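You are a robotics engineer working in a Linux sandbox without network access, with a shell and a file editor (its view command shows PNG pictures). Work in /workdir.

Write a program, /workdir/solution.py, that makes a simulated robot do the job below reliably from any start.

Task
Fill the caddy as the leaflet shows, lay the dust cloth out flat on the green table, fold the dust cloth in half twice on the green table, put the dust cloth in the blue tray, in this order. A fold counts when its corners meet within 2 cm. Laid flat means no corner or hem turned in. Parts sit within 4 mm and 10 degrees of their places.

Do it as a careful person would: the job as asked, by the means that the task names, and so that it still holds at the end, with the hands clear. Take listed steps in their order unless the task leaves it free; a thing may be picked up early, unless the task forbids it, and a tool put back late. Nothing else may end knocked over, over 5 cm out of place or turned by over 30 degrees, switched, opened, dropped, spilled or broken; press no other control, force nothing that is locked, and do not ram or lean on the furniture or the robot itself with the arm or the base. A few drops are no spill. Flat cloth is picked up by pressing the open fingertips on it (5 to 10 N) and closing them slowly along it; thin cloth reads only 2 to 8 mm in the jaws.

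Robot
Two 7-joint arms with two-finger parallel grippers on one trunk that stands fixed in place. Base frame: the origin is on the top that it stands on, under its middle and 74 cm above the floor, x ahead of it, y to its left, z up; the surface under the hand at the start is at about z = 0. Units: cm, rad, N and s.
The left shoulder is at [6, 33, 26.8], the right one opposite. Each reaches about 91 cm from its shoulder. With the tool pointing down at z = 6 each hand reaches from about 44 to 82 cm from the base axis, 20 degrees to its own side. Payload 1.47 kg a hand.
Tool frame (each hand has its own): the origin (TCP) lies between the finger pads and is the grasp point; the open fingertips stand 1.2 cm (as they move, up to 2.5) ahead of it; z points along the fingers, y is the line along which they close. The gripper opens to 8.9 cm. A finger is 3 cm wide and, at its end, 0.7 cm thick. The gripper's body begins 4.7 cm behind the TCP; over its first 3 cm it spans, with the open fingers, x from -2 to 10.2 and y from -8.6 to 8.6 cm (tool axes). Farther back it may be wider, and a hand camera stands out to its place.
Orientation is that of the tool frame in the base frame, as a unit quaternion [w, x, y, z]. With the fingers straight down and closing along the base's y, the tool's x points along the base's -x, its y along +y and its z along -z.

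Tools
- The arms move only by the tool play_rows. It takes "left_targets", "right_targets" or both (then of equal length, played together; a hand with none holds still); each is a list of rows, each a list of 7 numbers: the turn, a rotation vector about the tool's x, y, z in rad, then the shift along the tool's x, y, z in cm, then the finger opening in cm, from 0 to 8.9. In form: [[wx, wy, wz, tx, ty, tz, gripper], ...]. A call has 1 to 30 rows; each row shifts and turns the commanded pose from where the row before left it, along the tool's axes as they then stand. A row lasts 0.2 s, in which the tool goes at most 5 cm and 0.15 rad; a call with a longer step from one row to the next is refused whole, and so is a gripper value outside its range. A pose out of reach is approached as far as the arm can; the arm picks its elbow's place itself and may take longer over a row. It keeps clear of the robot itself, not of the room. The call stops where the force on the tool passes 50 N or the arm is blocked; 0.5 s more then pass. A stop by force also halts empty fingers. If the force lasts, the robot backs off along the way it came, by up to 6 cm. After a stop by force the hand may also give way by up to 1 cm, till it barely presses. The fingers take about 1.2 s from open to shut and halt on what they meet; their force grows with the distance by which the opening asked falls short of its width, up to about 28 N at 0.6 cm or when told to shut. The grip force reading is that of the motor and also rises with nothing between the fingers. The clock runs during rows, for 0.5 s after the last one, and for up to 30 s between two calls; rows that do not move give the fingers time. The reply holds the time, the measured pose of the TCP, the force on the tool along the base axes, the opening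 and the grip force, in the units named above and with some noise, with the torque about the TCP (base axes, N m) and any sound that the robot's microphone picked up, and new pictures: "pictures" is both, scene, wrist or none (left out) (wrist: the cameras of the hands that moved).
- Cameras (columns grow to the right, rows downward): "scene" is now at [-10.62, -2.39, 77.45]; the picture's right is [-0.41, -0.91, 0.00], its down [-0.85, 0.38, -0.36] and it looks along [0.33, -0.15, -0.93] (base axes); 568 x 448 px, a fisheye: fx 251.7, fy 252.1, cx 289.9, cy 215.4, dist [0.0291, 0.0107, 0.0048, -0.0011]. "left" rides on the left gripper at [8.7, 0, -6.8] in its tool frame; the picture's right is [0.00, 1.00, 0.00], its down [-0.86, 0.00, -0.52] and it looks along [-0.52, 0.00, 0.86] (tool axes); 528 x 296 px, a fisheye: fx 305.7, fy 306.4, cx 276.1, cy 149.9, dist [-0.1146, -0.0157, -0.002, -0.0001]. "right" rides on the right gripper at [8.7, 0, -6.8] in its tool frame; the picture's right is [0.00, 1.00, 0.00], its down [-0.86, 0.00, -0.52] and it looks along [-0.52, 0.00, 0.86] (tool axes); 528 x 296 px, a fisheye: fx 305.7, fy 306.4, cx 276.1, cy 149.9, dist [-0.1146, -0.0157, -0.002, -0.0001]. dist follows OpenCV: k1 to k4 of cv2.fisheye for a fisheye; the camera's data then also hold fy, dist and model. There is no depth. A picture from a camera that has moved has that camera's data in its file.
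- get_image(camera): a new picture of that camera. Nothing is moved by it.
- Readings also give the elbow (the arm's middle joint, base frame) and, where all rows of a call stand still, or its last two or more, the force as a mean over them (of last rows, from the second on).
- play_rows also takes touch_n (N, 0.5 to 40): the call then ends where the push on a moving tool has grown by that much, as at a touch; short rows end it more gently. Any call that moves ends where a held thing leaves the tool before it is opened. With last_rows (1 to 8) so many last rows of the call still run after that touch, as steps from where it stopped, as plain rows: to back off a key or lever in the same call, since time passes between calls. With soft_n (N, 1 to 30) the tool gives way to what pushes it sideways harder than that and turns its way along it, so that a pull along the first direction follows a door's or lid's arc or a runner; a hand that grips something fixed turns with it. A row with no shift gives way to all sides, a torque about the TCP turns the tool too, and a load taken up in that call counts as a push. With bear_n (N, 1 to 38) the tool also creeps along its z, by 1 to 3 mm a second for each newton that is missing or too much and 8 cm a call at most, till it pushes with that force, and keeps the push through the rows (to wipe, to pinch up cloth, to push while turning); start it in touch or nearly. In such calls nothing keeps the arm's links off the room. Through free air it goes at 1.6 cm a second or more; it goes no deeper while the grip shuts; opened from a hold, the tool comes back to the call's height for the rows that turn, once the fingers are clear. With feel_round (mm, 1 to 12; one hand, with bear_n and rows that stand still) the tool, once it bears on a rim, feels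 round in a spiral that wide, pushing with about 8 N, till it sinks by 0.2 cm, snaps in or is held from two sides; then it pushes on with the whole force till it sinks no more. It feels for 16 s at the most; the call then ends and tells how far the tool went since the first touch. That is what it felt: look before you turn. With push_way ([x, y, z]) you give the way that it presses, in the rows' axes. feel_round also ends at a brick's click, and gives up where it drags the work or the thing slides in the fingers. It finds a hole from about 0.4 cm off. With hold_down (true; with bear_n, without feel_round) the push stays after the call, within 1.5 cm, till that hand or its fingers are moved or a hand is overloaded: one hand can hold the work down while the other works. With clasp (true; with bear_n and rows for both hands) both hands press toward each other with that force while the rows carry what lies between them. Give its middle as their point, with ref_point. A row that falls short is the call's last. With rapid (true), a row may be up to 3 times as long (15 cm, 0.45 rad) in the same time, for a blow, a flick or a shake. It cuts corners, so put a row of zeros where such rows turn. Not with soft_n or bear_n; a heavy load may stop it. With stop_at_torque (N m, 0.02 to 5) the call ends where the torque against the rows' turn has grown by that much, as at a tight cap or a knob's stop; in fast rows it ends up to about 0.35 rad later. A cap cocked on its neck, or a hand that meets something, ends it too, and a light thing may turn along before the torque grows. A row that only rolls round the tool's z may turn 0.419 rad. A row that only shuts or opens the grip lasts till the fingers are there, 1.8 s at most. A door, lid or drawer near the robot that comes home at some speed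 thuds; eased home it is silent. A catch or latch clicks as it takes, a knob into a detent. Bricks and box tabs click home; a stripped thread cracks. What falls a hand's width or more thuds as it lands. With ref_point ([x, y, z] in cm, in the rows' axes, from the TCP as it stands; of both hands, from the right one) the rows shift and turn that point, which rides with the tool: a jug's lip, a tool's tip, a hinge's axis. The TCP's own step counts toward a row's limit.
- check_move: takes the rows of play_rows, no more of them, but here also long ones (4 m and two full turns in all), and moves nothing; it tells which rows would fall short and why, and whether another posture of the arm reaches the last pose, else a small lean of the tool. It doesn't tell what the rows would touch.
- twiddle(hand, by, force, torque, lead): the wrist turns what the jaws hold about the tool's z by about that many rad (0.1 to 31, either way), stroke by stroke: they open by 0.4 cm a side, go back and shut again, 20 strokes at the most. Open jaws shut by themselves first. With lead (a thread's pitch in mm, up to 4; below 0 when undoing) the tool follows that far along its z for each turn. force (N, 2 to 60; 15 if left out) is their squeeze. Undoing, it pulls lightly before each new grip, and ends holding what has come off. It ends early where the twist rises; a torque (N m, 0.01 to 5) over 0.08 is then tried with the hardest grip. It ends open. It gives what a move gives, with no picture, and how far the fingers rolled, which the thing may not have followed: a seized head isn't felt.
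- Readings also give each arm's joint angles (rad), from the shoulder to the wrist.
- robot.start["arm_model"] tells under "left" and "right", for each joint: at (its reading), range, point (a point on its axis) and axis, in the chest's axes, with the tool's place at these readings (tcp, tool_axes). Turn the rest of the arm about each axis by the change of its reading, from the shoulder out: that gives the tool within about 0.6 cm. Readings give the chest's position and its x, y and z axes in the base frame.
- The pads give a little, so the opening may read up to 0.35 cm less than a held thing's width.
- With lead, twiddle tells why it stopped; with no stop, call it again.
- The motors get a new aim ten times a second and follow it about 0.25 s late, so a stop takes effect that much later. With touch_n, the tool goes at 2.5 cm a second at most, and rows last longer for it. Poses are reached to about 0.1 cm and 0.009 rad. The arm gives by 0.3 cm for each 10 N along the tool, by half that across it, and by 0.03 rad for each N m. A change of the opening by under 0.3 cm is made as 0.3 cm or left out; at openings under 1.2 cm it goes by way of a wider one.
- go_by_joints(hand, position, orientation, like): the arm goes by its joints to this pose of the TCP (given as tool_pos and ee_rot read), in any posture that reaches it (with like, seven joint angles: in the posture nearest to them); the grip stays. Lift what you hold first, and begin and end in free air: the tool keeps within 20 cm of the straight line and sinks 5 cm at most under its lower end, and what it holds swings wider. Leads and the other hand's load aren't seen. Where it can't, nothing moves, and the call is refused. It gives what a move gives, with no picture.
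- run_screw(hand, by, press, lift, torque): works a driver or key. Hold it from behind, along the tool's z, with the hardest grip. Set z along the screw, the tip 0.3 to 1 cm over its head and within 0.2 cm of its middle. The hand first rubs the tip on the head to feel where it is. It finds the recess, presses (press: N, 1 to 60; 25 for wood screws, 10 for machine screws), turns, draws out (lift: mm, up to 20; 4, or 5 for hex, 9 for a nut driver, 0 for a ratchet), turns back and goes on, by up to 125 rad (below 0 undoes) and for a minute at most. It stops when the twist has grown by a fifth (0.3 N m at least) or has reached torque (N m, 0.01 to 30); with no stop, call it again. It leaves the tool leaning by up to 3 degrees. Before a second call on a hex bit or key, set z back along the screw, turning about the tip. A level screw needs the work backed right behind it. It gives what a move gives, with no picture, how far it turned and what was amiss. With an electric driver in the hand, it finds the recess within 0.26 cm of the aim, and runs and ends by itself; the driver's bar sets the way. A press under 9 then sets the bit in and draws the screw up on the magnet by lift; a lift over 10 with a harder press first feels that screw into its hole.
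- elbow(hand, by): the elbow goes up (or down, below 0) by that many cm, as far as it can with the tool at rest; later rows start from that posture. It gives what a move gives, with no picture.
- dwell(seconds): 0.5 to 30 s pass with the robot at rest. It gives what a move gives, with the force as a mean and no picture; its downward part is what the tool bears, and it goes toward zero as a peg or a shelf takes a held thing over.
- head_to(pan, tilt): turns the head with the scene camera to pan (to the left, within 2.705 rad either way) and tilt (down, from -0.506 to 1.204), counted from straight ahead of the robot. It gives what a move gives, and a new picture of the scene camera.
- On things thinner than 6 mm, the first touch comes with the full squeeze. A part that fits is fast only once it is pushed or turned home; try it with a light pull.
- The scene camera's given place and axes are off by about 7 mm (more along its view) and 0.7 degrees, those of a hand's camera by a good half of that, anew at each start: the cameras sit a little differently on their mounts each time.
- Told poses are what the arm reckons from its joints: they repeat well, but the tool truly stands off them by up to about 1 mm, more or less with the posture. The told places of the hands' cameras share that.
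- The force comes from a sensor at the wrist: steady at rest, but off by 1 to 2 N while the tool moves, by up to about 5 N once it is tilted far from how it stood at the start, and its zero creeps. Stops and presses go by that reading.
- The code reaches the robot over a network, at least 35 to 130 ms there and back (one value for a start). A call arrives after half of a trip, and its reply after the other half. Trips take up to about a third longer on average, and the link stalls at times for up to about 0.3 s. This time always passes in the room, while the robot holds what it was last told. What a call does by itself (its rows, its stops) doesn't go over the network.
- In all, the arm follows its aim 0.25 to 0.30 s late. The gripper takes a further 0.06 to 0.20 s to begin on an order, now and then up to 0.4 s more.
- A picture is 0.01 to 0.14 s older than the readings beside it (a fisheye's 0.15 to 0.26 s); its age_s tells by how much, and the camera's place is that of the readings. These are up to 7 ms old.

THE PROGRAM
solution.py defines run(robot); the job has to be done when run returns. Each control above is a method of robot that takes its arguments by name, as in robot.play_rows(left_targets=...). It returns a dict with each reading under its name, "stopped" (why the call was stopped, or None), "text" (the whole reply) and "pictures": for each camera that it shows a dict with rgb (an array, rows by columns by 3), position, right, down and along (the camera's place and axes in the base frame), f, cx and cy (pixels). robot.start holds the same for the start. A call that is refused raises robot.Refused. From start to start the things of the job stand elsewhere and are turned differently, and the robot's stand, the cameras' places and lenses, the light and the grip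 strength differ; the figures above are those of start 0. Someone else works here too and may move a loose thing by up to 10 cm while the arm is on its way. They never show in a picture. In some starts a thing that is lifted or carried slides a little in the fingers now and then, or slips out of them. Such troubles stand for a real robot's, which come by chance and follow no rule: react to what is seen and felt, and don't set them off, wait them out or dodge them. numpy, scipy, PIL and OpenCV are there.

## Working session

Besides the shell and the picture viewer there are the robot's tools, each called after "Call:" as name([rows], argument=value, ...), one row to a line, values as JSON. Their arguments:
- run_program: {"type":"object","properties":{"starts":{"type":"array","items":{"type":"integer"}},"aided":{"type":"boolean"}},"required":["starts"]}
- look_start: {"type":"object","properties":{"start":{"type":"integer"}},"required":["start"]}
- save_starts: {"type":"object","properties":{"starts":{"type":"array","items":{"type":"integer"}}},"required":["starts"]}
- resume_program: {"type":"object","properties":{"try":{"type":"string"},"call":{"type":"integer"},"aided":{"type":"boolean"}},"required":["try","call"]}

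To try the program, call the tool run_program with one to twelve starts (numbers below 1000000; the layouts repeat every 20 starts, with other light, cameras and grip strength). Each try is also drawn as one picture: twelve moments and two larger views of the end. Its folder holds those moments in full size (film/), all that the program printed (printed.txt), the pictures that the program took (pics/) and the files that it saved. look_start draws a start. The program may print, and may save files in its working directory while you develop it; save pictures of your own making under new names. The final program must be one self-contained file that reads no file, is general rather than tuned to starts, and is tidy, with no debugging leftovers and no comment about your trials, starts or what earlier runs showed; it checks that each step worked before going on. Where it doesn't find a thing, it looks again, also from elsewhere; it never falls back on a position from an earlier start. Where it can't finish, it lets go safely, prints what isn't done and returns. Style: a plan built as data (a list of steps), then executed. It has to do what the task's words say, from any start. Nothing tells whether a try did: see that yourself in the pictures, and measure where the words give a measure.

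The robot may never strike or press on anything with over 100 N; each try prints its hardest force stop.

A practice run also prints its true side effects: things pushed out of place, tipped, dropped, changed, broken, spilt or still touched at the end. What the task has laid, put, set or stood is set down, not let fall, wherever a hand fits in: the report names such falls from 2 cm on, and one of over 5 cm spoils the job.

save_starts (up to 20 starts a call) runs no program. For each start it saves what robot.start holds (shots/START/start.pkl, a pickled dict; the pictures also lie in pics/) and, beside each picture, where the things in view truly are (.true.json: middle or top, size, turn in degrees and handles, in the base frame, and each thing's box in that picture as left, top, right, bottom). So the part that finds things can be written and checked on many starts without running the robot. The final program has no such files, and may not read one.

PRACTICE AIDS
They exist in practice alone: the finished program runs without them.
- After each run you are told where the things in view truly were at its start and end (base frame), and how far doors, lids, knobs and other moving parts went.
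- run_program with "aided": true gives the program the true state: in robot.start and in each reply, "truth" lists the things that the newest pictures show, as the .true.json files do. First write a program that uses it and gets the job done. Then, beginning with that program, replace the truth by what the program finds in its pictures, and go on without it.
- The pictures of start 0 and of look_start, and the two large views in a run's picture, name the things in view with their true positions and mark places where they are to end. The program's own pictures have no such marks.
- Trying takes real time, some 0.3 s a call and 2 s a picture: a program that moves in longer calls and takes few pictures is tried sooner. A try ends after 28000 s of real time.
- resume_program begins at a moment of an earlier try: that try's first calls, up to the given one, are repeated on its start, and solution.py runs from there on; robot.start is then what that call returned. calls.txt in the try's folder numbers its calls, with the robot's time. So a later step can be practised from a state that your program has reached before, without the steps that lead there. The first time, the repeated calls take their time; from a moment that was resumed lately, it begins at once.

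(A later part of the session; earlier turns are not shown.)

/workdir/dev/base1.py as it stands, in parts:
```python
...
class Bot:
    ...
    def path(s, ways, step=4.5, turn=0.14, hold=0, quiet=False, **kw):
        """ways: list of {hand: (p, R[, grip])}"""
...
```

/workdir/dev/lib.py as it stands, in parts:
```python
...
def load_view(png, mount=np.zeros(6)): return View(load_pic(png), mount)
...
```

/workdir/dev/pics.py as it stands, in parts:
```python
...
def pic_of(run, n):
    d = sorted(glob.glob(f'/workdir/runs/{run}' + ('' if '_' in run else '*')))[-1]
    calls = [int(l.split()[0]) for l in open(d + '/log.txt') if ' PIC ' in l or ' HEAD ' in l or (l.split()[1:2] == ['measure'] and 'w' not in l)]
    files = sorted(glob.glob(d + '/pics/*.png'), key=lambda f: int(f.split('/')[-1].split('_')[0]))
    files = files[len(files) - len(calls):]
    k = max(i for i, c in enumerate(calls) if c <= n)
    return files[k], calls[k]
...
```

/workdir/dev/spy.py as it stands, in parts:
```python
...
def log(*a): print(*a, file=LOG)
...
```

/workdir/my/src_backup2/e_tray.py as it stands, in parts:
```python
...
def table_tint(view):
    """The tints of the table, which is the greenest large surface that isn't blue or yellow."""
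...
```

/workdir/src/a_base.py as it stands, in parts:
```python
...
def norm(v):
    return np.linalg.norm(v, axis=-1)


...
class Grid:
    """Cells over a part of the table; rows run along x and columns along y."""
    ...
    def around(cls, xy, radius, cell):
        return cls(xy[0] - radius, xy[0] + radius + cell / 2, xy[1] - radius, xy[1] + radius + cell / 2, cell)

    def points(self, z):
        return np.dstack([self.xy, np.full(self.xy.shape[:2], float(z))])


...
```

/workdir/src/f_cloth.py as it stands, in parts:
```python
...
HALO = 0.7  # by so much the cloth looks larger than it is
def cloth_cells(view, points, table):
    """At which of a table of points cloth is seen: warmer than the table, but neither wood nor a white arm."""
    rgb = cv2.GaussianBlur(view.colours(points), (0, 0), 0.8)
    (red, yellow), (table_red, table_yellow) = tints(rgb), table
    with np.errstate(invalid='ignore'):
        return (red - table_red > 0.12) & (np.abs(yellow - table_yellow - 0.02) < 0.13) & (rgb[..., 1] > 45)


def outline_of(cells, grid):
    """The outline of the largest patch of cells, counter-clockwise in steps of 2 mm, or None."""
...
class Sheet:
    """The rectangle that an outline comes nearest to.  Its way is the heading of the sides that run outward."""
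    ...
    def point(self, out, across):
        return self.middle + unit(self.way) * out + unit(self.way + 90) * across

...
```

```bash
cd /workdir && python3 dev/pics.py 0.75 4 052s3:116,119,133,228 052s11:144,168,238,255 052s14:111,128,205,222 052s6:117,135,215,233; for s in "3 112 133" "11 140 168" "14 107 128"; do set -- $s; echo == $1; awk -v a=$2 -v b=$3 '$1>=a && $1<=b' runs/052_start$1/log.txt | cut -c1-250 | sed 's/lay_flat>//; s/take_long_edge>//'; done
```

```text
== 3
112 stretch t216 l[34.1,17.0,30.6,269.8,-0.0,-0.0] F[-0.5,-0.5,0.1] w0.2 e[-4,36,55] r[34.0,-17.0,30.5,90.2,0.2,0.0] F[0.1,0.3,-0.1] w0.2 e[-6,-31,54] 
113 stretch t221 l[33.9,25.7,30.6,269.8,-0.0,-0.2] F[-0.4,-2.5,-0.1] w0.2 e[-7,36,53] r[34.1,-25.5,30.7,90.0,0.1,0.1] F[0.2,1.4,-0.5] w0.2 e[-8,-32,53]  the force on the tool changed by as much 
114 change_over t224 l[19.6,24.6,27.4,270.2,-13.9,8.5] F[-0.9,-1.1,-0.5] w0.2 e[-13,38,49] r[19.5,-24.7,27.6,89.6,-13.8,-8.1] F[0.1,1.0,0.0] w0.2 e[-15,-32,48] 
115 change_over>mind_elbows t225 r[19.5,-24.7,27.6,89.7,-13.8,-8.1] F[0.4,0.8,-0.3] w0.2 e[-14,-36,49]  right hand out of reach, approached as far as the arm can: row 1
116 change_over t229 l[49.0,25.2,6.6,270.0,-0.1,0.1] F[-0.4,-1.6,0.1] w0.2 e[16,31,55] r[49.0,-25.1,6.4,90.3,-0.3,-0.3] F[0.3,1.1,-0.3] w0.2 e[16,-32,55] 
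117 change_over>overview>outline>look PIC scene [[35.0,-9.6,0.1],[48.8,-27.3,1.4],[45.9,-0.3,4.7],[49.0,27.7,7.1]] 0.32 8.7
118 change_over>let_go>fingers t231 r[49.0,-25.1,6.4,90.2,-0.4,-0.2] F[0.5,0.2,-0.0] w5.56 e[16,-32,55] 
119 change_over>let_go t232 r[48.9,-25.1,14.0,90.2,-0.2,-0.3] F[0.0,-0.2,0.1] w5.56 e[12,-32,56] 
120 change_over t234 l[47.0,20.2,7.6,270.0,-0.2,-0.0] F[-0.2,-0.3,0.0] w0.2 e[14,31,55] 
121 change_over>pinch_tip t236 r[39.9,-8.0,13.0,101.1,0.2,-0.1] F[0.3,0.2,0.2] w5.56 e[10,-30,56] 
122 change_over>pinch_tip>outline>look PIC right [[35.9,-8.4,0.1],[53.2,-22.5,0.1],[47.1,0.2,1.3],[47.0,22.8,8.1]] 0.38 9.7
123 change_over>pinch_tip>squeeze t238 r[39.3,-7.0,5.0,113.2,-0.1,-0.1] F[0.2,-0.2,-0.1] w5.56 e[15,-28,55] 
124 change_over>pinch_tip>squeeze t239 r[39.4,-7.1,3.2,113.1,-0.1,-0.1] F[0.1,-0.3,0.3] w5.56 e[17,-28,54] 
125 change_over>pinch_tip>squeeze t244 r[39.5,-7.0,2.7,113.1,0.3,0.1] F[0.3,-0.3,6.0] w0.24 e[17,-28,54] 
126 stretch t247 l[40.0,13.8,34.6,270.0,0.2,0.3] F[-0.4,-0.6,-0.1] w0.2 e[2,33,56] r[40.0,-14.2,34.3,134.6,-0.3,0.4] F[0.2,-0.2,-0.5] w0.24 e[2,-33,56] 
127 stretch t250 l[40.0,18.0,34.6,270.0,0.1,0.2] F[-0.4,-1.5,0.0] w0.2 e[0,34,56] r[40.0,-18.3,34.4,134.7,-0.4,-0.1] F[0.3,1.3,-0.2] w0.24 e[0,-33,56]  the force on the tool changed by as much 
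128 lay_inward t254 l[59.9,17.6,11.5,270.0,-0.1,-0.2] F[-0.1,-1.1,-0.4] w0.2 e[22,29,51] r[60.1,-17.6,11.7,135.4,0.4,0.1] F[0.4,0.2,-0.5] w0.24 e[22,-30,51] 
129 lay_inward t259 l[24.2,17.6,3.4,270.0,0.2,-0.0] F[0.8,-1.2,4.3] w0.2 e[1,35,56] r[24.0,-17.6,3.3,134.9,-0.0,-0.0] F[0.2,0.8,0.2] w0.24 e[0,-34,56] 
130 lay_inward>let_go>fingers t261 l[24.1,17.6,3.5,270.2,0.1,-0.1] F[-0.4,-0.4,0.4] w5.6 e[1,35,56] r[24.0,-17.5,3.3,134.9,-0.1,-0.1] F[0.1,0.2,0.0] w5.64 e[0,-34,56] 
131 lay_inward>let_go t263 l[24.0,17.6,13.8,270.0,0.3,-0.2] F[-0.5,-0.4,0.3] w5.6 e[-9,40,51] r[24.0,-17.5,14.1,134.8,0.1,0.2] F[0.3,0.2,0.1] w5.64 e[-10,-40,51] 
132 lay_outward>aside t266 l[30.1,42.0,30.0,194.8,-0.1,0.1] F[-0.4,-0.5,0.2] w5.6 e[-11,49,46] r[30.1,-48.0,32.0,154.8,-0.2,-0.1] F[0.4,0.0,-0.2] w5.64 e[-11,-41,50] 
133 lay_outward>overview>outline>look PIC scene [[23.0,-19.5,0.1],[50.8,-19.8,0.1],[32.0,10.7,0.1],[28.2,17.0,2.8]] 0.54 5.3
== 11
140 stretch t291 l[34.0,12.5,30.6,270.2,-0.2,-0.0] F[0.3,-0.3,0.0] w0.2 e[-4,32,55] r[34.0,-21.4,30.6,90.2,0.1,0.1] F[-0.1,0.2,0.2] w0.24 e[-7,-32,53] 
141 stretch t295 l[34.0,21.7,30.6,270.2,0.0,-0.2] F[0.3,-1.7,-0.2] w0.2 e[-7,32,53] r[34.0,-30.4,30.5,90.2,0.1,0.1] F[-0.1,1.5,0.2] w0.24 e[-9,-31,53] 
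142 change_over t298 l[19.4,20.7,27.5,269.7,-8.3,7.9] F[0.2,-0.8,-0.2] w0.2 e[-15,35,47] r[19.9,-29.7,27.4,89.9,-19.4,-4.7] F[-0.1,0.8,0.9] w0.24 e[-14,-32,49] 
143 change_over>mind_elbows t300 l[19.4,20.8,27.5,269.7,-8.3,7.9] F[0.2,-0.7,-0.1] w0.2 e[-12,41,49]  left hand out of reach, approached as far as the arm can: row 1
144 change_over t304 l[48.9,21.1,6.6,269.8,-0.1,-0.2] F[0.2,-0.4,0.0] w0.2 e[16,30,55] r[48.8,-29.9,6.6,90.0,-0.2,-0.0] F[-0.1,0.5,0.2] w0.24 e[16,-33,55] 
145 change_over>overview>outline>look PIC scene [[30.8,-14.9,0.1],[48.8,-32.1,7.5],[30.5,5.3,0.1],[48.9,21.9,9.1]] 0.45 9.5
146 change_over>let_go>fingers t306 l[48.9,21.1,6.6,269.8,-0.1,-0.2] F[0.3,-0.2,0.1] w5.56 e[16,30,55] 
147 change_over>let_go t307 l[48.9,21.1,14.0,269.8,0.2,-0.2] F[0.4,-0.3,0.3] w5.56 e[12,31,56] 
148 change_over t308 r[46.8,-24.9,7.6,90.0,-0.1,-0.1] F[0.1,0.1,0.5] w0.24 e[14,-32,56] 
149 change_over>pinch_tip t311 l[33.7,5.1,13.0,261.7,-0.2,0.0] F[0.5,-0.3,0.2] w5.56 e[7,31,57] 
150 change_over>pinch_tip>outline>look PIC left [[30.2,-15.6,0.1],[46.8,-27.2,8.5],[30.9,4.7,0.1],[50.5,19.5,0.7]] 0.51 10.5
151 change_over>pinch_tip>squeeze t312 l[34.8,4.1,5.0,256.4,-0.0,-0.2] F[0.4,-0.4,0.4] w5.56 e[13,27,55] 
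152 change_over>pinch_tip>squeeze t314 l[34.6,4.1,3.2,255.8,-0.0,0.4] F[0.3,-0.1,0.3] w5.56 e[14,27,55] 
153 change_over>pinch_tip>squeeze t322 l[34.7,4.0,2.6,256.0,0.5,0.3] F[-0.3,0.3,6.2] w0.0 e[15,26,54] 
154 change_over>pinch_tip>let_go>fingers t324 l[34.8,4.0,2.6,256.0,0.3,0.5] F[0.4,-0.2,1.1] w5.56 e[15,26,54] 
155 change_over>pinch_tip>let_go t326 l[34.6,4.2,13.7,256.0,0.4,0.3] F[0.3,-0.1,0.0] w5.56 e[8,30,56] 
156 change_over>pinch_tip t327 l[34.7,4.1,13.0,256.0,-0.1,-0.1] F[0.6,-0.3,0.3] w5.56 e[8,30,56] 
157 change_over>pinch_tip>outline>look PIC left [[29.5,-15.4,0.1],[46.9,-27.2,8.5],[30.7,5.3,0.1],[48.9,19.7,0.5]] 0.5 10.5
158 change_over>pinch_tip>squeeze t329 l[34.2,3.8,5.0,245.6,-0.2,0.0] F[0.2,-0.2,0.6] w5.56 e[13,27,55] 
159 change_over>pinch_tip>squeeze t330 l[34.1,3.8,3.2,245.8,-0.1,0.1] F[0.2,-0.4,0.2] w5.56 e[14,27,55] 
160 change_over>pinch_tip>squeeze t339 l[34.2,3.7,2.6,245.5,0.4,0.2] F[-0.4,0.2,6.4] w0.24 e[15,26,54] 
161 stretch t342 l[40.1,9.8,34.2,225.3,-0.3,-0.4] F[0.4,-0.5,0.3] w0.24 e[4,33,56] r[39.9,-18.5,34.7,90.0,-0.2,-0.0] F[0.2,0.2,0.1] w0.24 e[0,-32,56] 
162 stretch t345 l[40.0,15.0,34.5,224.7,-0.3,0.0] F[0.5,-2.2,0.4] w0.24 e[2,34,56] r[40.0,-23.9,34.6,90.0,0.2,-0.1] F[-0.2,2.0,0.3] w0.24 e[-2,-32,56]  the force on the tool changed by as much 
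163 lay_inward t349 l[60.0,14.6,11.7,224.9,0.1,0.0] F[0.5,-0.9,-0.0] w0.24 e[23,27,51] r[60.0,-23.4,11.6,90.0,0.1,0.4] F[0.0,0.4,-0.1] w0.24 e[22,-32,52] 
164 lay_inward t354 l[23.8,14.4,3.1,224.9,0.2,0.1] F[0.6,-0.5,0.4] w0.24 e[3,33,56] r[24.1,-23.3,3.2,90.0,-5.6,-3.2] F[-0.4,0.8,0.4] w0.24 e[-1,-33,56] 
165 lay_inward>let_go>fingers t356 l[23.9,14.4,3.1,225.2,0.1,0.0] F[0.4,-0.4,0.4] w5.56 e[3,33,56] r[24.2,-23.3,3.2,90.0,-5.6,-3.2] F[-0.2,0.2,0.6] w5.59 e[-1,-33,56] 
166 lay_inward>let_go t357 l[23.8,14.5,14.0,225.2,0.3,-0.1] F[0.3,-0.6,0.5] w5.56 e[-6,41,53] r[24.1,-23.4,14.0,90.0,-5.4,-3.2] F[-0.3,0.2,0.3] w5.59 e[-12,-36,50] 
167 lay_outward>aside t360 l[30.0,42.0,30.0,195.2,-0.1,-0.0] F[0.2,-0.9,0.3] w5.56 e[-12,46,47] r[30.0,-48.0,32.0,155.0,-0.1,0.2] F[-0.4,0.5,0.4] w5.59 e[-11,-42,49] 
168 lay_outward>overview>outline>look PIC scene [[37.3,-1.7,0.1],[24.0,-24.7,0.4],[23.1,14.0,0.1],[48.0,16.6,3.2]] 0.41 4.5
== 14
107 stretch t196 l[34.0,17.0,30.6,270.2,0.1,0.4] F[-0.2,0.1,0.3] w0.2 e[-7,27,53] r[34.0,-16.9,30.6,90.2,0.2,-0.2] F[-0.1,0.1,0.1] w0.2 e[-6,-32,54] 
108 stretch t201 l[34.0,25.9,30.6,270.0,0.2,-0.1] F[-0.5,-0.7,0.2] w0.2 e[-9,28,52] r[34.0,-26.1,30.6,89.7,0.2,-0.1] F[-0.2,1.0,-0.1] w0.2 e[-8,-32,53] 
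109 change_over t204 l[19.6,25.2,27.6,270.1,-14.5,8.1] F[-0.4,0.1,-0.1] w0.2 e[-16,28,47] r[19.6,-25.1,27.6,89.9,-15.0,-8.0] F[0.1,0.0,-0.3] w0.2 e[-15,-33,48] 
110 change_over>mind_elbows t205 l[19.6,25.2,27.5,270.1,-14.5,8.1] F[-0.7,0.4,0.4] w0.2 e[-12,40,49]  left hand out of reach, approached as far as the arm can: row 1
111 change_over t210 l[49.1,25.5,6.6,269.8,0.0,0.2] F[-0.3,0.2,0.2] w0.2 e[16,31,55] r[49.1,-25.5,6.6,90.3,0.0,-0.3] F[-0.3,0.0,0.1] w0.2 e[16,-33,55] 
112 change_over>overview>outline>look PIC scene [[33.7,-10.4,0.1],[49.1,-27.7,3.6],[27.1,11.1,0.1],[49.1,28.3,6.3]] 0.5 8.8
113 change_over>let_go>fingers t212 l[49.0,25.5,6.6,269.8,-0.1,0.1] F[-0.4,0.6,0.3] w5.65 e[16,31,55] 
114 change_over>let_go t213 l[49.0,25.4,14.1,269.8,0.0,0.2] F[-0.6,0.4,0.0] w5.65 e[11,32,56] 
115 change_over t214 r[47.1,-20.4,7.7,90.4,0.5,-0.3] F[0.2,-0.1,0.6] w0.2 e[15,-32,55] 
116 change_over>pinch_tip t216 l[30.2,12.2,13.0,260.7,0.2,-0.0] F[-0.6,0.5,0.2] w5.65 e[1,35,56] 
117 change_over>pinch_tip>outline>look PIC left [[33.5,-11.2,0.1],[47.2,-22.6,4.7],[27.3,10.9,0.1],[48.4,25.0,2.6]] 0.54 10.3
118 change_over>pinch_tip>squeeze t218 l[31.0,10.0,5.0,254.3,-0.1,0.3] F[-0.6,0.5,0.2] w5.65 e[8,30,56] 
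119 change_over>pinch_tip>squeeze t219 l[31.0,10.0,3.2,254.4,0.0,-0.3] F[-0.4,0.8,0.3] w5.65 e[10,29,56] 
120 change_over>pinch_tip>squeeze t228 l[31.1,9.9,2.6,254.0,0.2,-0.4] F[-1.0,0.6,6.5] w0.25 e[11,29,56] 
121 stretch t231 l[39.9,14.0,34.3,225.4,0.1,0.0] F[-0.4,0.3,0.0] w0.25 e[3,35,56] r[40.1,-13.9,34.6,90.1,-0.2,0.3] F[0.0,-0.1,-0.2] w0.2 e[1,-31,56] 
122 stretch t234 l[39.9,19.9,34.5,224.8,-0.3,0.2] F[-0.4,-0.5,0.2] w0.25 e[1,36,56] r[40.1,-20.0,34.6,90.0,-0.2,-0.1] F[0.0,1.2,0.0] w0.2 e[-1,-31,56]  the force on the tool changed by as much 
123 lay_inward t238 l[60.1,19.4,11.6,225.2,0.2,0.2] F[-0.2,0.1,-0.1] w0.25 e[22,28,52] r[60.1,-19.5,11.6,90.0,0.1,-0.2] F[0.1,0.4,-0.4] w0.2 e[23,-31,51] 
124 lay_inward t243 l[24.0,19.4,3.2,224.9,-1.4,0.7] F[-0.3,0.3,0.1] w0.25 e[1,36,56] r[24.2,-19.3,3.4,90.0,-1.1,-0.8] F[1.0,1.0,4.0] w0.2 e[-1,-33,56] 
125 lay_inward>let_go>fingers t246 l[24.0,19.4,3.2,225.0,-1.5,0.7] F[-0.6,0.6,0.2] w5.55 e[2,36,56] r[24.2,-19.3,3.4,89.8,-1.2,-0.7] F[0.0,-0.0,0.3] w5.55 e[-1,-33,56] 
126 lay_inward>let_go t247 l[23.9,19.3,14.0,225.0,-1.5,0.5] F[-0.2,0.3,0.1] w5.55 e[-8,43,51] r[24.1,-19.3,13.7,89.8,-1.3,-1.0] F[-0.1,-0.1,-0.1] w5.55 e[-12,-36,50] 
127 lay_outward>aside t250 l[30.1,41.9,30.1,195.1,-0.0,-0.0] F[-0.4,1.0,0.1] w5.55 e[-11,47,47] r[30.1,-48.0,32.1,155.3,-0.2,-0.1] F[-0.2,0.2,-0.1] w5.55 e[-11,-42,49] 
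128 lay_outward>overview>outline>look PIC scene [[19.4,2.2,0.1],[22.5,-20.9,0.1],[24.2,18.8,0.1],[51.0,22.9,0.1]] 0.62 3.1
```

View /workdir/my/a.png

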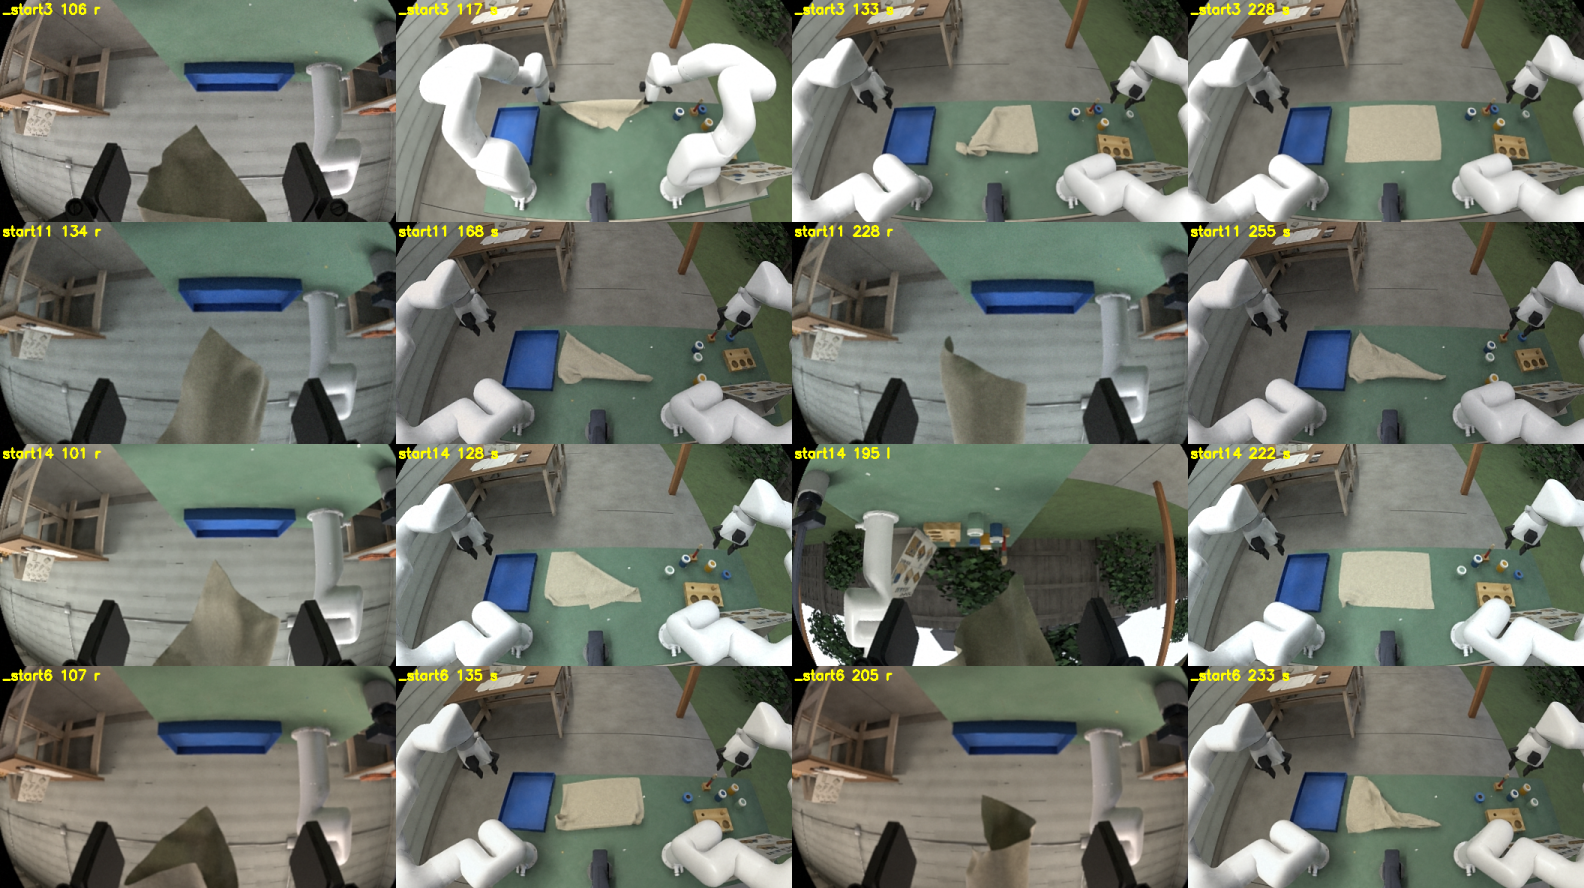

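```bash
cd /workdir && cat dev/zoom.py; cat dev/lib.py | head -40; for d in runs/051_* runs/052_*; do echo == $d; grep -E "change_over>overview|change_over>pinch_tip>outline|lay_outward>overview" $d/log.txt | awk '{print $1,$2,$4,$5,$6}' | sed 's/lay_flat>//; s/take_long_edge>//; s/>outline>look//' | awk '/change_over>overview/{s=1} s{print} /lay_outward/{s=0}'; done
```

```text
# zoom.py radius cols run:n:x:y ... top-down crops
import sys; sys.path.insert(0,'/workdir/dev'); import pics
exec(open('/workdir/dev/lib.py').read())
r=float(sys.argv[1]); ims=[]
for a in sys.argv[3:]:
    run,n,x,y=a.split(':'); f,c=pics.pic_of(run.replace('s','_start'),int(n))
    g=Grid.around((float(x),float(y)),r,r/150); im=np.nan_to_num(load_view(f).colours(g.points(0.2)))[::-1,::-1,::-1].clip(0,255).astype(np.uint8).copy()
    ims.append(pics.label(im,f'{run} {c}'))
pics.montage(ims,int(sys.argv[2]))
import glob, json, pickle, time, sys
for f in sorted(glob.glob('/workdir/src/*.py')): exec(compile(open(f).read(), f, 'exec'))
np.set_printoptions(precision=2, suppress=True, linewidth=160)
def load_pic(png):
    d = json.load(open(png[:-4] + '.json')); d['rgb'] = cv2.imread(png)[..., ::-1].copy(); return d
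def load_view(png, mount=np.zeros(6)): return View(load_pic(png), mount)
def save(name, im): cv2.imwrite('/workdir/my/' + name, np.nan_to_num(im).clip(0, 255).astype(np.uint8)[..., ::-1] if im.ndim == 3 else np.nan_to_num(im).clip(0,255).astype(np.uint8))
== runs/051_start0
== runs/051_start18
== runs/051_start3
== runs/051_start6
== runs/051_start7
== runs/051_start9
== runs/052_start11
110 change_over>overview scene [[31.5,-14.6,0.1],[48.7,-32.7,10.5],[32.4,3.4,0.1],[48.9,22.9,9.0]] 0.41
115 change_over>pinch_tip right [[32.5,-14.6,0.1],[54.4,-25.4,-7.8],[32.0,3.6,0.1],[46.9,17.9,10.0]] 0.5
145 change_over>overview scene [[30.8,-14.9,0.1],[48.8,-32.1,7.5],[30.5,5.3,0.1],[48.9,21.9,9.1]] 0.45
150 change_over>pinch_tip left [[30.2,-15.6,0.1],[46.8,-27.2,8.5],[30.9,4.7,0.1],[50.5,19.5,0.7]] 0.51
157 change_over>pinch_tip left [[29.5,-15.4,0.1],[46.9,-27.2,8.5],[30.7,5.3,0.1],[48.9,19.7,0.5]] 0.5
168 lay_outward>overview scene [[37.3,-1.7,0.1],[24.0,-24.7,0.4],[23.1,14.0,0.1],[48.0,16.6,3.2]] 0.41
239 change_over>overview scene [[29.1,-16.5,0.7],[49.0,-32.2,3.2],[29.2,7.0,0.1],[49.0,22.3,4.4]] 0.5
244 change_over>pinch_tip left [[29.1,-16.9,0.8],[46.9,-27.3,4.2],[29.4,6.9,0.1],[54.6,18.7,1.4]] 0.52
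255 lay_outward>overview scene [[37.1,-3.0,0.1],[25.0,-25.6,0.9],[24.7,14.7,0.1],[48.9,15.6,2.5]] 0.4
== runs/052_start14
112 change_over>overview scene [[33.7,-10.4,0.1],[49.1,-27.7,3.6],[27.1,11.1,0.1],[49.1,28.3,6.3]] 0.5
117 change_over>pinch_tip left [[33.5,-11.2,0.1],[47.2,-22.6,4.7],[27.3,10.9,0.1],[48.4,25.0,2.6]] 0.54
128 lay_outward>overview scene [[19.4,2.2,0.1],[22.5,-20.9,0.1],[24.2,18.8,0.1],[51.0,22.9,0.1]] 0.62
206 change_over>overview scene [[28.7,8.4,0.1],[49.0,27.7,6.9],[38.2,-11.2,2.4],[49.0,-29.2,5.6]] 0.44
211 change_over>pinch_tip left [[28.6,7.8,0.1],[49.4,20.3,2.2],[37.5,-14.2,0.1],[46.9,-24.2,6.6]] 0.52
222 lay_outward>overview scene [[20.1,20.3,0.1],[50.7,23.4,0.1],[49.5,-21.7,0.1],[19.1,-20.8,0.1]] 0.95
== runs/052_start16
117 change_over>overview scene [[31.0,-10.5,0.1],[49.6,-28.1,9.6],[30.9,6.7,0.1],[49.2,27.1,7.4]] 0.46
122 change_over>pinch_tip right [[31.5,-10.4,0.1],[54.2,-22.8,-5.9],[30.7,7.1,0.1],[47.2,22.2,8.5]] 0.53
133 lay_outward>overview scene [[20.1,-23.7,0.3],[50.8,-24.9,0.1],[50.1,20.6,0.4],[19.4,20.0,0.1]] 0.98
222 change_over>overview scene [[49.4,-28.7,8.9],[30.8,-9.9,0.1],[49.2,27.6,8.1],[30.6,7.7,0.1]] 0.45
227 change_over>pinch_tip right [[48.1,-25.7,1.6],[31.0,-9.8,0.1],[47.2,22.6,9.0],[30.5,8.0,0.1]] 0.52
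238 lay_outward>overview scene [[51.4,-24.5,0.3],[22.1,-22.3,0.1],[19.5,20.2,0.3],[49.7,20.9,0.5]] 0.97
== runs/052_start3
117 change_over>overview scene [[35.0,-9.6,0.1],[48.8,-27.3,1.4],[45.9,-0.3,4.7],[49.0,27.7,7.1]] 0.32
122 change_over>pinch_tip right [[35.9,-8.4,0.1],[53.2,-22.5,0.1],[47.1,0.2,1.3],[47.0,22.8,8.1]] 0.38
133 lay_outward>overview scene [[23.0,-19.5,0.1],[50.8,-19.8,0.1],[32.0,10.7,0.1],[28.2,17.0,2.8]] 0.54
212 change_over>overview scene [[26.6,-9.7,0.5],[49.0,-27.8,4.9],[36.5,3.2,0.5],[49.0,26.7,6.1]] 0.45
217 change_over>pinch_tip right [[26.8,-9.6,0.4],[47.4,-23.7,2.1],[36.0,4.0,0.5],[46.9,21.7,7.1]] 0.49
228 lay_outward>overview scene [[19.9,-23.1,0.6],[50.3,-24.4,0.2],[49.6,20.9,0.1],[19.5,20.4,0.1]] 0.96
== runs/052_start6
119 change_over>overview scene [[28.2,-9.9,0.3],[44.2,-26.0,3.0],[50.2,3.6,2.3],[46.0,26.7,3.3]] 0.38
124 change_over>pinch_tip right [[28.8,-9.5,0.4],[43.8,-17.3,0.1],[53.7,6.1,-5.7],[43.8,21.8,3.9]] 0.38
135 lay_outward>overview scene [[21.7,-14.9,0.1],[46.8,-20.7,0.1],[42.1,12.9,0.3],[21.3,19.7,0.1]] 0.71
217 change_over>overview scene [[44.2,27.2,3.5],[30.5,8.1,0.1],[44.2,-29.5,4.5],[27.6,-3.7,0.1]] 0.42
222 change_over>pinch_tip left [[44.1,23.0,2.4],[30.8,7.6,0.1],[42.1,-24.5,5.6],[27.6,-4.4,0.1]] 0.43
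233 lay_outward>overview scene [[48.0,19.1,0.1],[17.0,19.4,0.1],[19.9,-22.7,0.8],[28.1,6.8,0.1]] 0.45
== runs/052_start9
123 change_over>overview scene [[29.0,-10.1,0.1],[49.0,-27.7,7.4],[30.6,8.5,0.9],[49.0,27.3,8.4]] 0.47
128 change_over>pinch_tip right [[29.3,-10.0,0.1],[55.3,-24.1,-0.8],[30.5,8.8,0.9],[47.0,22.3,9.4]] 0.54
139 lay_outward>overview scene [[22.1,-23.3,0.1],[52.8,-22.1,0.3],[49.5,23.2,0.1],[18.8,20.8,0.1]] 0.99
257 change_over>overview scene [[28.8,-7.9,0.3],[48.9,-27.6,6.3],[28.7,3.5,0.1],[48.7,26.3,0.8]] 0.51
262 change_over>pinch_tip right [[29.0,-7.8,0.3],[55.3,-23.6,-1.6],[28.6,3.6,0.1],[48.1,21.0,2.0]] 0.56
273 lay_outward>overview scene [[23.3,-19.9,0.1],[49.9,-26.1,0.1],[54.1,18.7,0.1],[23.6,21.3,0.7]] 0.97
```

```bash
cd /workdir && python3 dev/zoom.py 22 5 052s11:145:38:-5 052s11:239:38:-5 052s14:112:38:0 052s6:217:36:0 052s3:117:38:0 052s16:117:38:0 052s16:222:38:0 052s9:123:38:0 052s9:257:38:0 052s3:212:38:0 && cp my/a.png my/b.png; python3 dev/pics.py 0.75 4 052s11:150,244 052s14:117 052s6:222 052s16:122,227 052s9:128,262
```

```text
(no output)
```

View /workdir/my/b.png

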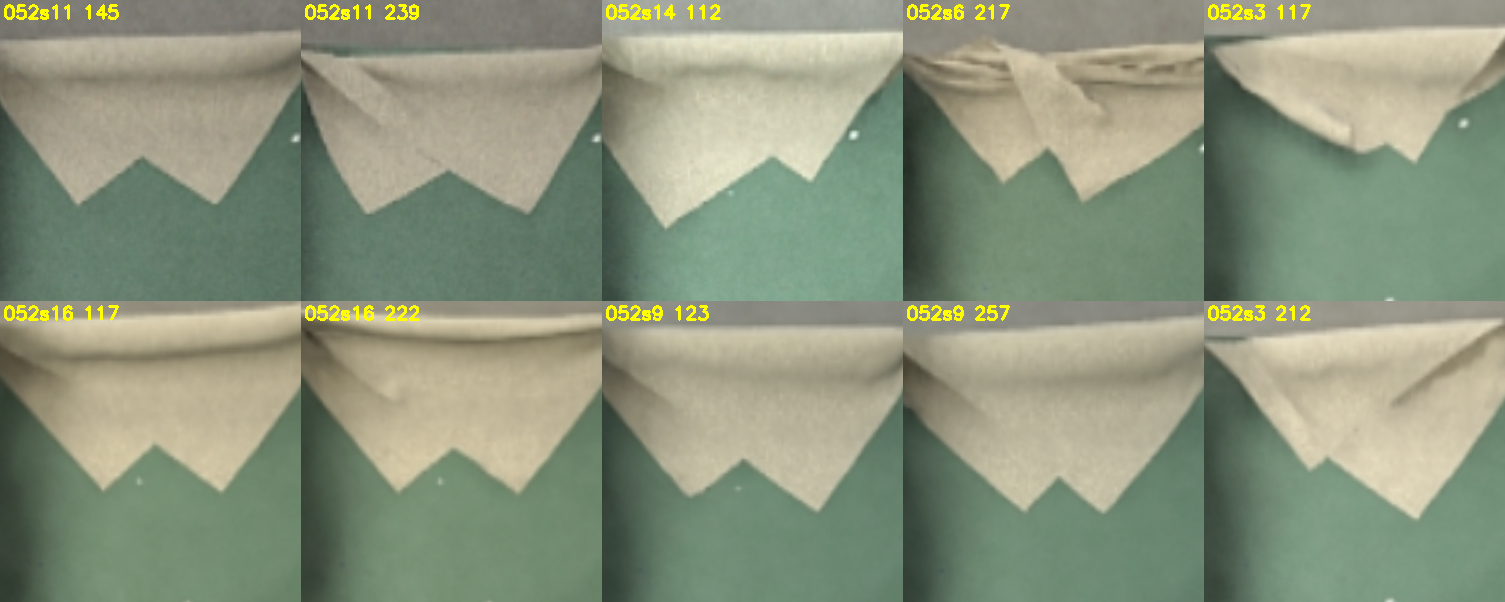

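View /workdir/my/a.png

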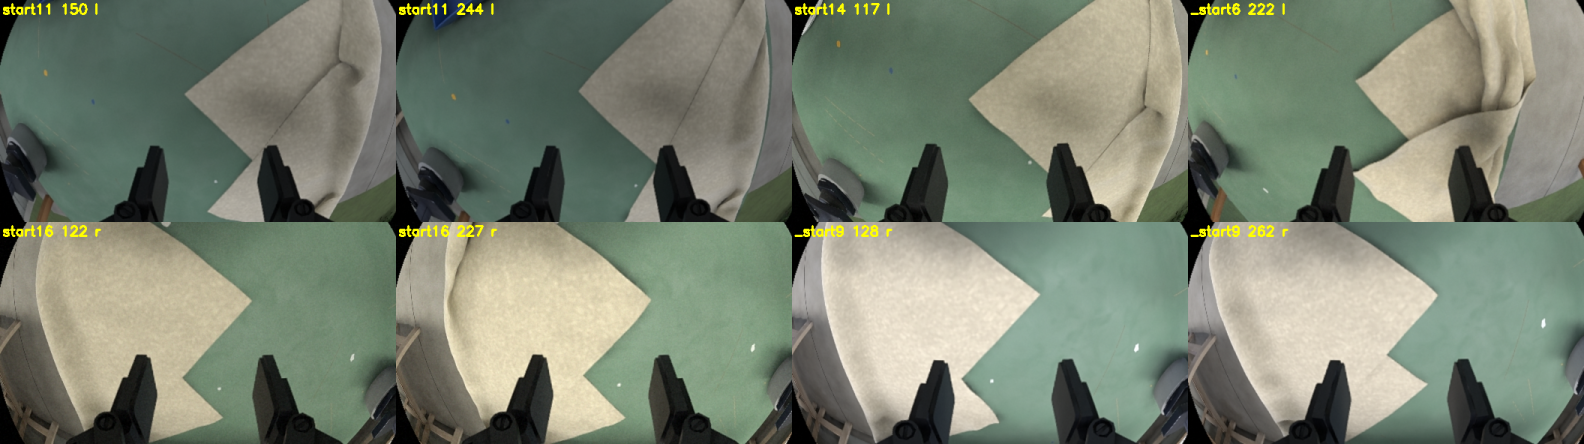

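```bash
cd /workdir && python3 dev/pics.py 1 3 052s3:276,264 052s14:286 052s9:185,320 051s0:245; cat runs/052_start16/res.txt | sed -n 8,60p | cut -c1-190; grep -E "measures|!!" runs/052_start9/res.txt | cut -c1-190
```

```text
n82 t139 find_lowest [44.9  2.1 15.4] true [[44.9, 1.8, 15.1], [34.4, -3.8, 23.3]]
n86 t152 catch_lowest left w 0.19
n106 t190 find_lowest [34.7  0.  17.2] true [[35.1, -0.4, 16.7], [43.2, 9.1, 27.9]]
n110 t200 catch_lowest right w 0.19
n113 t212 stretch True 52.0 w [0.19, 0.19]
n125 t238 pinch_tip right True w 0.24
n127 t245 stretch True 41.3 w [0.19, 0.24]
n141 t273 pinch_tip left True w 0.19
n147 t288 pinch_tip right True w 0.57
n149 t295 stretch False 40.9 w [0.0, 0.24]
n149 t295 !! Trouble('the hands do not hold a long edge of the cloth') @ lay_flat>lay_outward
n149 t295 >> make room for the cloth
n167 t323 >> lay the cloth flat
n177 t341 pinch_tip right True w 0.32
n187 t357 find_lowest [45.9 -3.2 18.6] true [[46.0, -2.7, 18.0], [42.6, -6.3, 25.4]]
n191 t366 catch_lowest left w 0.16
n211 t403 find_lowest [39.   0.2 17.1] true [[39.6, 0.0, 16.7], [37.4, 1.1, 28.4]]
n215 t415 catch_lowest right w 0.19
n218 t427 stretch True 52.1 w [0.16, 0.19]
n230 t449 pinch_tip right True w 0.32
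n232 t456 stretch True 40.0 w [0.16, 0.32]
n246 t483 pinch_tip left True w 0.27
n261 t518 pinch_tip right False w 5.59
n267 t531 pinch_tip right True w 0.32
n269 t537 stretch True 36.8 w [0.27, 0.27]
n285 t578 measures False mid [36.7 -0.7] way -1.1 30.9 x 44.7 flaw 1.0 true sides [31.1, 30.9, 44.1, 44.7, 54.7, 53.6] open 1.0 top 0.9
n294 t592 pinch_tip left True w 0.32
n300 t608 pinch_tip right True w 0.24
n302 t614 stretch True 36.9 w [0.32, 0.24]
n318 t652 measures False mid [37.4 -0.2] way -0.3 31.0 x 44.7 flaw 1.0 true sides [31.2, 30.9, 44.4, 44.0, 54.8, 53.3] open 1.0 top 1.3
n326 t671 pinch_tip left True w 0.32
n332 t686 pinch_tip right True w 0.11
n334 t693 stretch False 39.1 w [0.32, 0.0]
n334 t693 !! Trouble('the hands do not hold a long edge of the cloth') @ lay_flat>lay_outward
n171 t349 measures True mid [36.5 -0. ] way 0.3 31.1 x 45.0 flaw 0.6 true sides [31.2, 31.4, 45.0, 45.3, 55.0, 54.9] open 1.0 top 0.8
n174 t351 measures True mid [36.5  0.1] way 0.3 31.1 x 45.0 flaw 0.5 true sides [31.2, 31.4, 45.0, 45.3, 55.0, 54.9] open 1.0 top 0.8
n185 t389 measures False mid [36.5 -4.3] way 0.3 29.5 x 22.1 flaw 1.4 true sides [30.9, 31.5, 0.5, 0.3, 31.4, 31.0] open 0.52 top 1.0
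n185 t389 !! Trouble('the edges of the cloth do not meet') @ fold_once>inspect
n305 t651 measures True mid [37.2 -0.6] way -2.2 30.8 x 44.9 flaw 0.6 true sides [31.1, 31.2, 44.6, 44.9, 54.7, 54.4] open 1.0 top 1.0
n308 t653 measures True mid [37.2 -0.6] way -2.2 30.9 x 45.0 flaw 0.6 true sides [31.1, 31.2, 44.6, 44.9, 54.7, 54.4] open 1.0 top 1.0
n320 t691 measures False mid [36.3 -4.1] way -0.3 29.8 x 21.9 flaw 0.8 true sides [31.1, 31.5, 0.6, 0.6, 31.7, 30.9] open 0.51 top 2.3
n320 t691 !! Trouble('the edges of the cloth do not meet') @ fold_once>inspect
```

View /workdir/my/a.png

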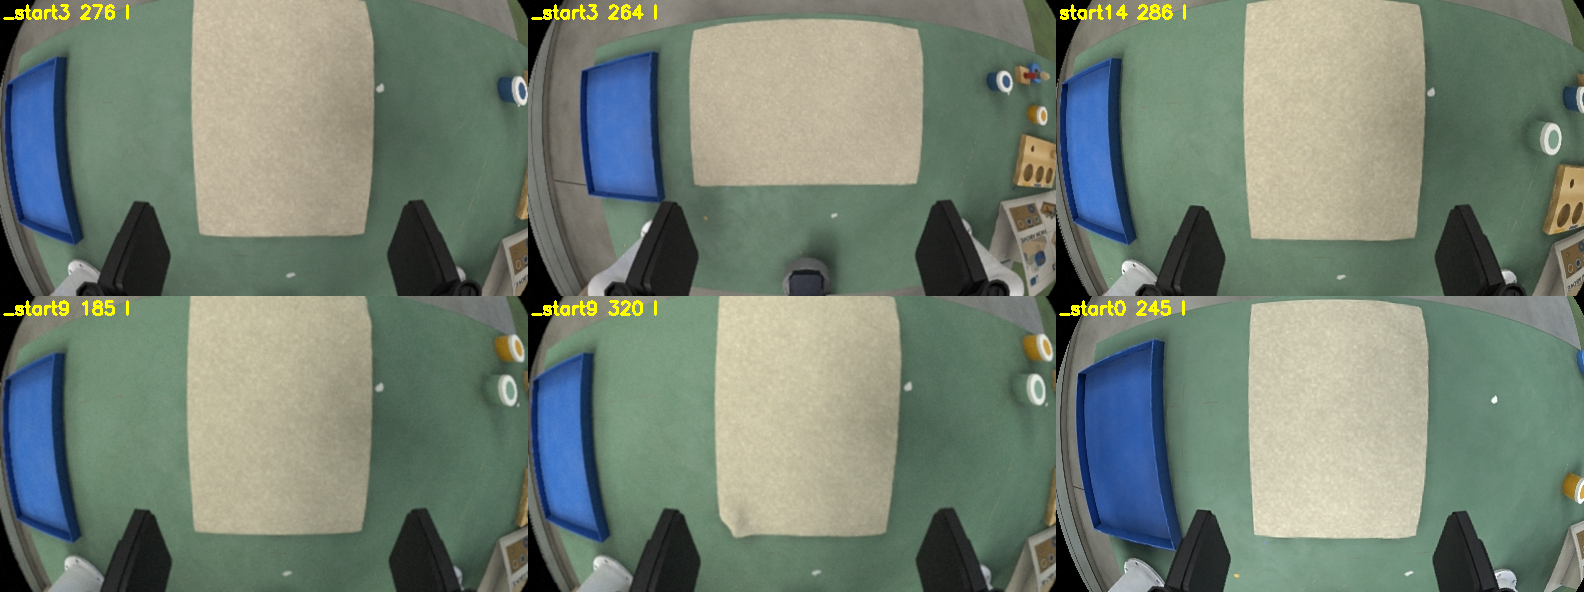

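```bash
cd /workdir && cat > my/flat.py <<'EOF'
import sys; sys.path.insert(0,'/workdir/dev'); import pics, re
exec(open('/workdir/dev/lib.py').read())
ims=[]
for d in sorted(glob.glob('/workdir/runs/05[12]_start*')):
    run=d.split('/')[-1]
    st=sorted(glob.glob(d+'/state_*.pkl'),key=lambda f:int(f.split('_')[-1][:-4]))[-1]
    name,(a,c,t,cl)=pickle.load(open(st,'rb'))
    for l in open(d+'/log.txt'):
        if 'is_flat' in l and ' PIC ' in l:
            n=int(l.split()[0]); f,_=pics.pic_of(run,n); v=load_view(f,a['mount']['left'])
            g=Grid.around((37,0),32,0.12); x,y=np.moveaxis(g.xy,-1,0)
            o=outline_of(cloth_cells(v,g.points(0.2),table_tint(v))&(x<t['far_edge']-0.6)&(y<t['left_edge']-2),g)
            s=Sheet(o); C=np.array(eval(l.split()[4]))
            cs=[s.point(i*(s.depth+HALO)/2,j*(s.width+HALO)/2) for i,j in((1,1),(1,-1),(-1,-1),(-1,1))]
            print(run,n,'%.1f x %.1f flaw %.2f'%(s.depth,s.width,s.flaw),np.array([norm(o-c).min() for c in cs]),'true z',np.array([C[np.argmin(norm(C[:,:2]-c))][2] for c in cs]),'true in',np.array([norm(C[:,:2]-c).min() for c in cs]),l.split()[5:])
EOF
python3 my/flat.py; python3 dev/pics.py 1 3 052s16:285,318,133,238 052s9:305 051s0:232
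```

```text
051_start0 232 31.0 x 44.7 flaw 0.65 [0.67 0.83 0.81 0.23] true z [0.1 0.1 0.1 0.3] true in [0.56 1.28 1.37 0.16] ['1.0', '0.8']
051_start7 164 31.1 x 45.1 flaw 4.06 [1.02 0.88 1.53 0.42] true z [0.1 0.1 0.1 1.1] true in [0.86 0.8  0.18 0.58] ['1.0', '1.1']
051_start7 196 31.2 x 45.1 flaw 2.57 [0.89 0.72 1.34 0.45] true z [0.1 0.1 0.1 1.1] true in [0.81 0.69 0.26 0.67] ['1.0', '1.1']
051_start7 228 31.2 x 45.1 flaw 1.85 [0.55 0.79 1.78 0.77] true z [0.1 0.1 0.1 1.1] true in [0.65 0.66 0.12 0.7 ] ['1.0', '1.1']
052_start14 271 30.9 x 44.8 flaw 0.50 [0.73 0.64 0.29 0.32] true z [0.1 0.1 0.1 0.1] true in [0.71 0.67 0.4  0.44] ['1.0', '0.9']
052_start16 285 31.0 x 44.8 flaw 0.99 [1.1  0.63 1.22 0.24] true z [0.1 0.1 0.1 0.1] true in [1.09 0.86 1.13 0.34] ['1.0', '0.9']
052_start16 318 31.1 x 44.9 flaw 1.07 [1.52 0.63 0.94 0.34] true z [0.1 0.1 0.1 0.1] true in [1.93 1.07 0.96 0.37] ['1.0', '1.3']
052_start3 261 30.9 x 44.8 flaw 0.63 [0.95 0.87 0.57 0.19] true z [0.1 0.1 0.3 0.1] true in [0.88 0.87 0.68 0.17] ['1.0', '0.8']
052_start9 171 31.2 x 45.2 flaw 0.54 [0.57 0.83 0.45 0.47] true z [0.1 0.1 0.1 0.1] true in [0.52 0.71 0.43 0.47] ['1.0', '0.8']
052_start9 305 30.9 x 45.0 flaw 0.61 [0.52 0.87 0.65 0.44] true z [0.5 0.1 0.1 0.2] true in [0.51 0.8  0.6  0.5 ] ['1.0', '1.0']
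```

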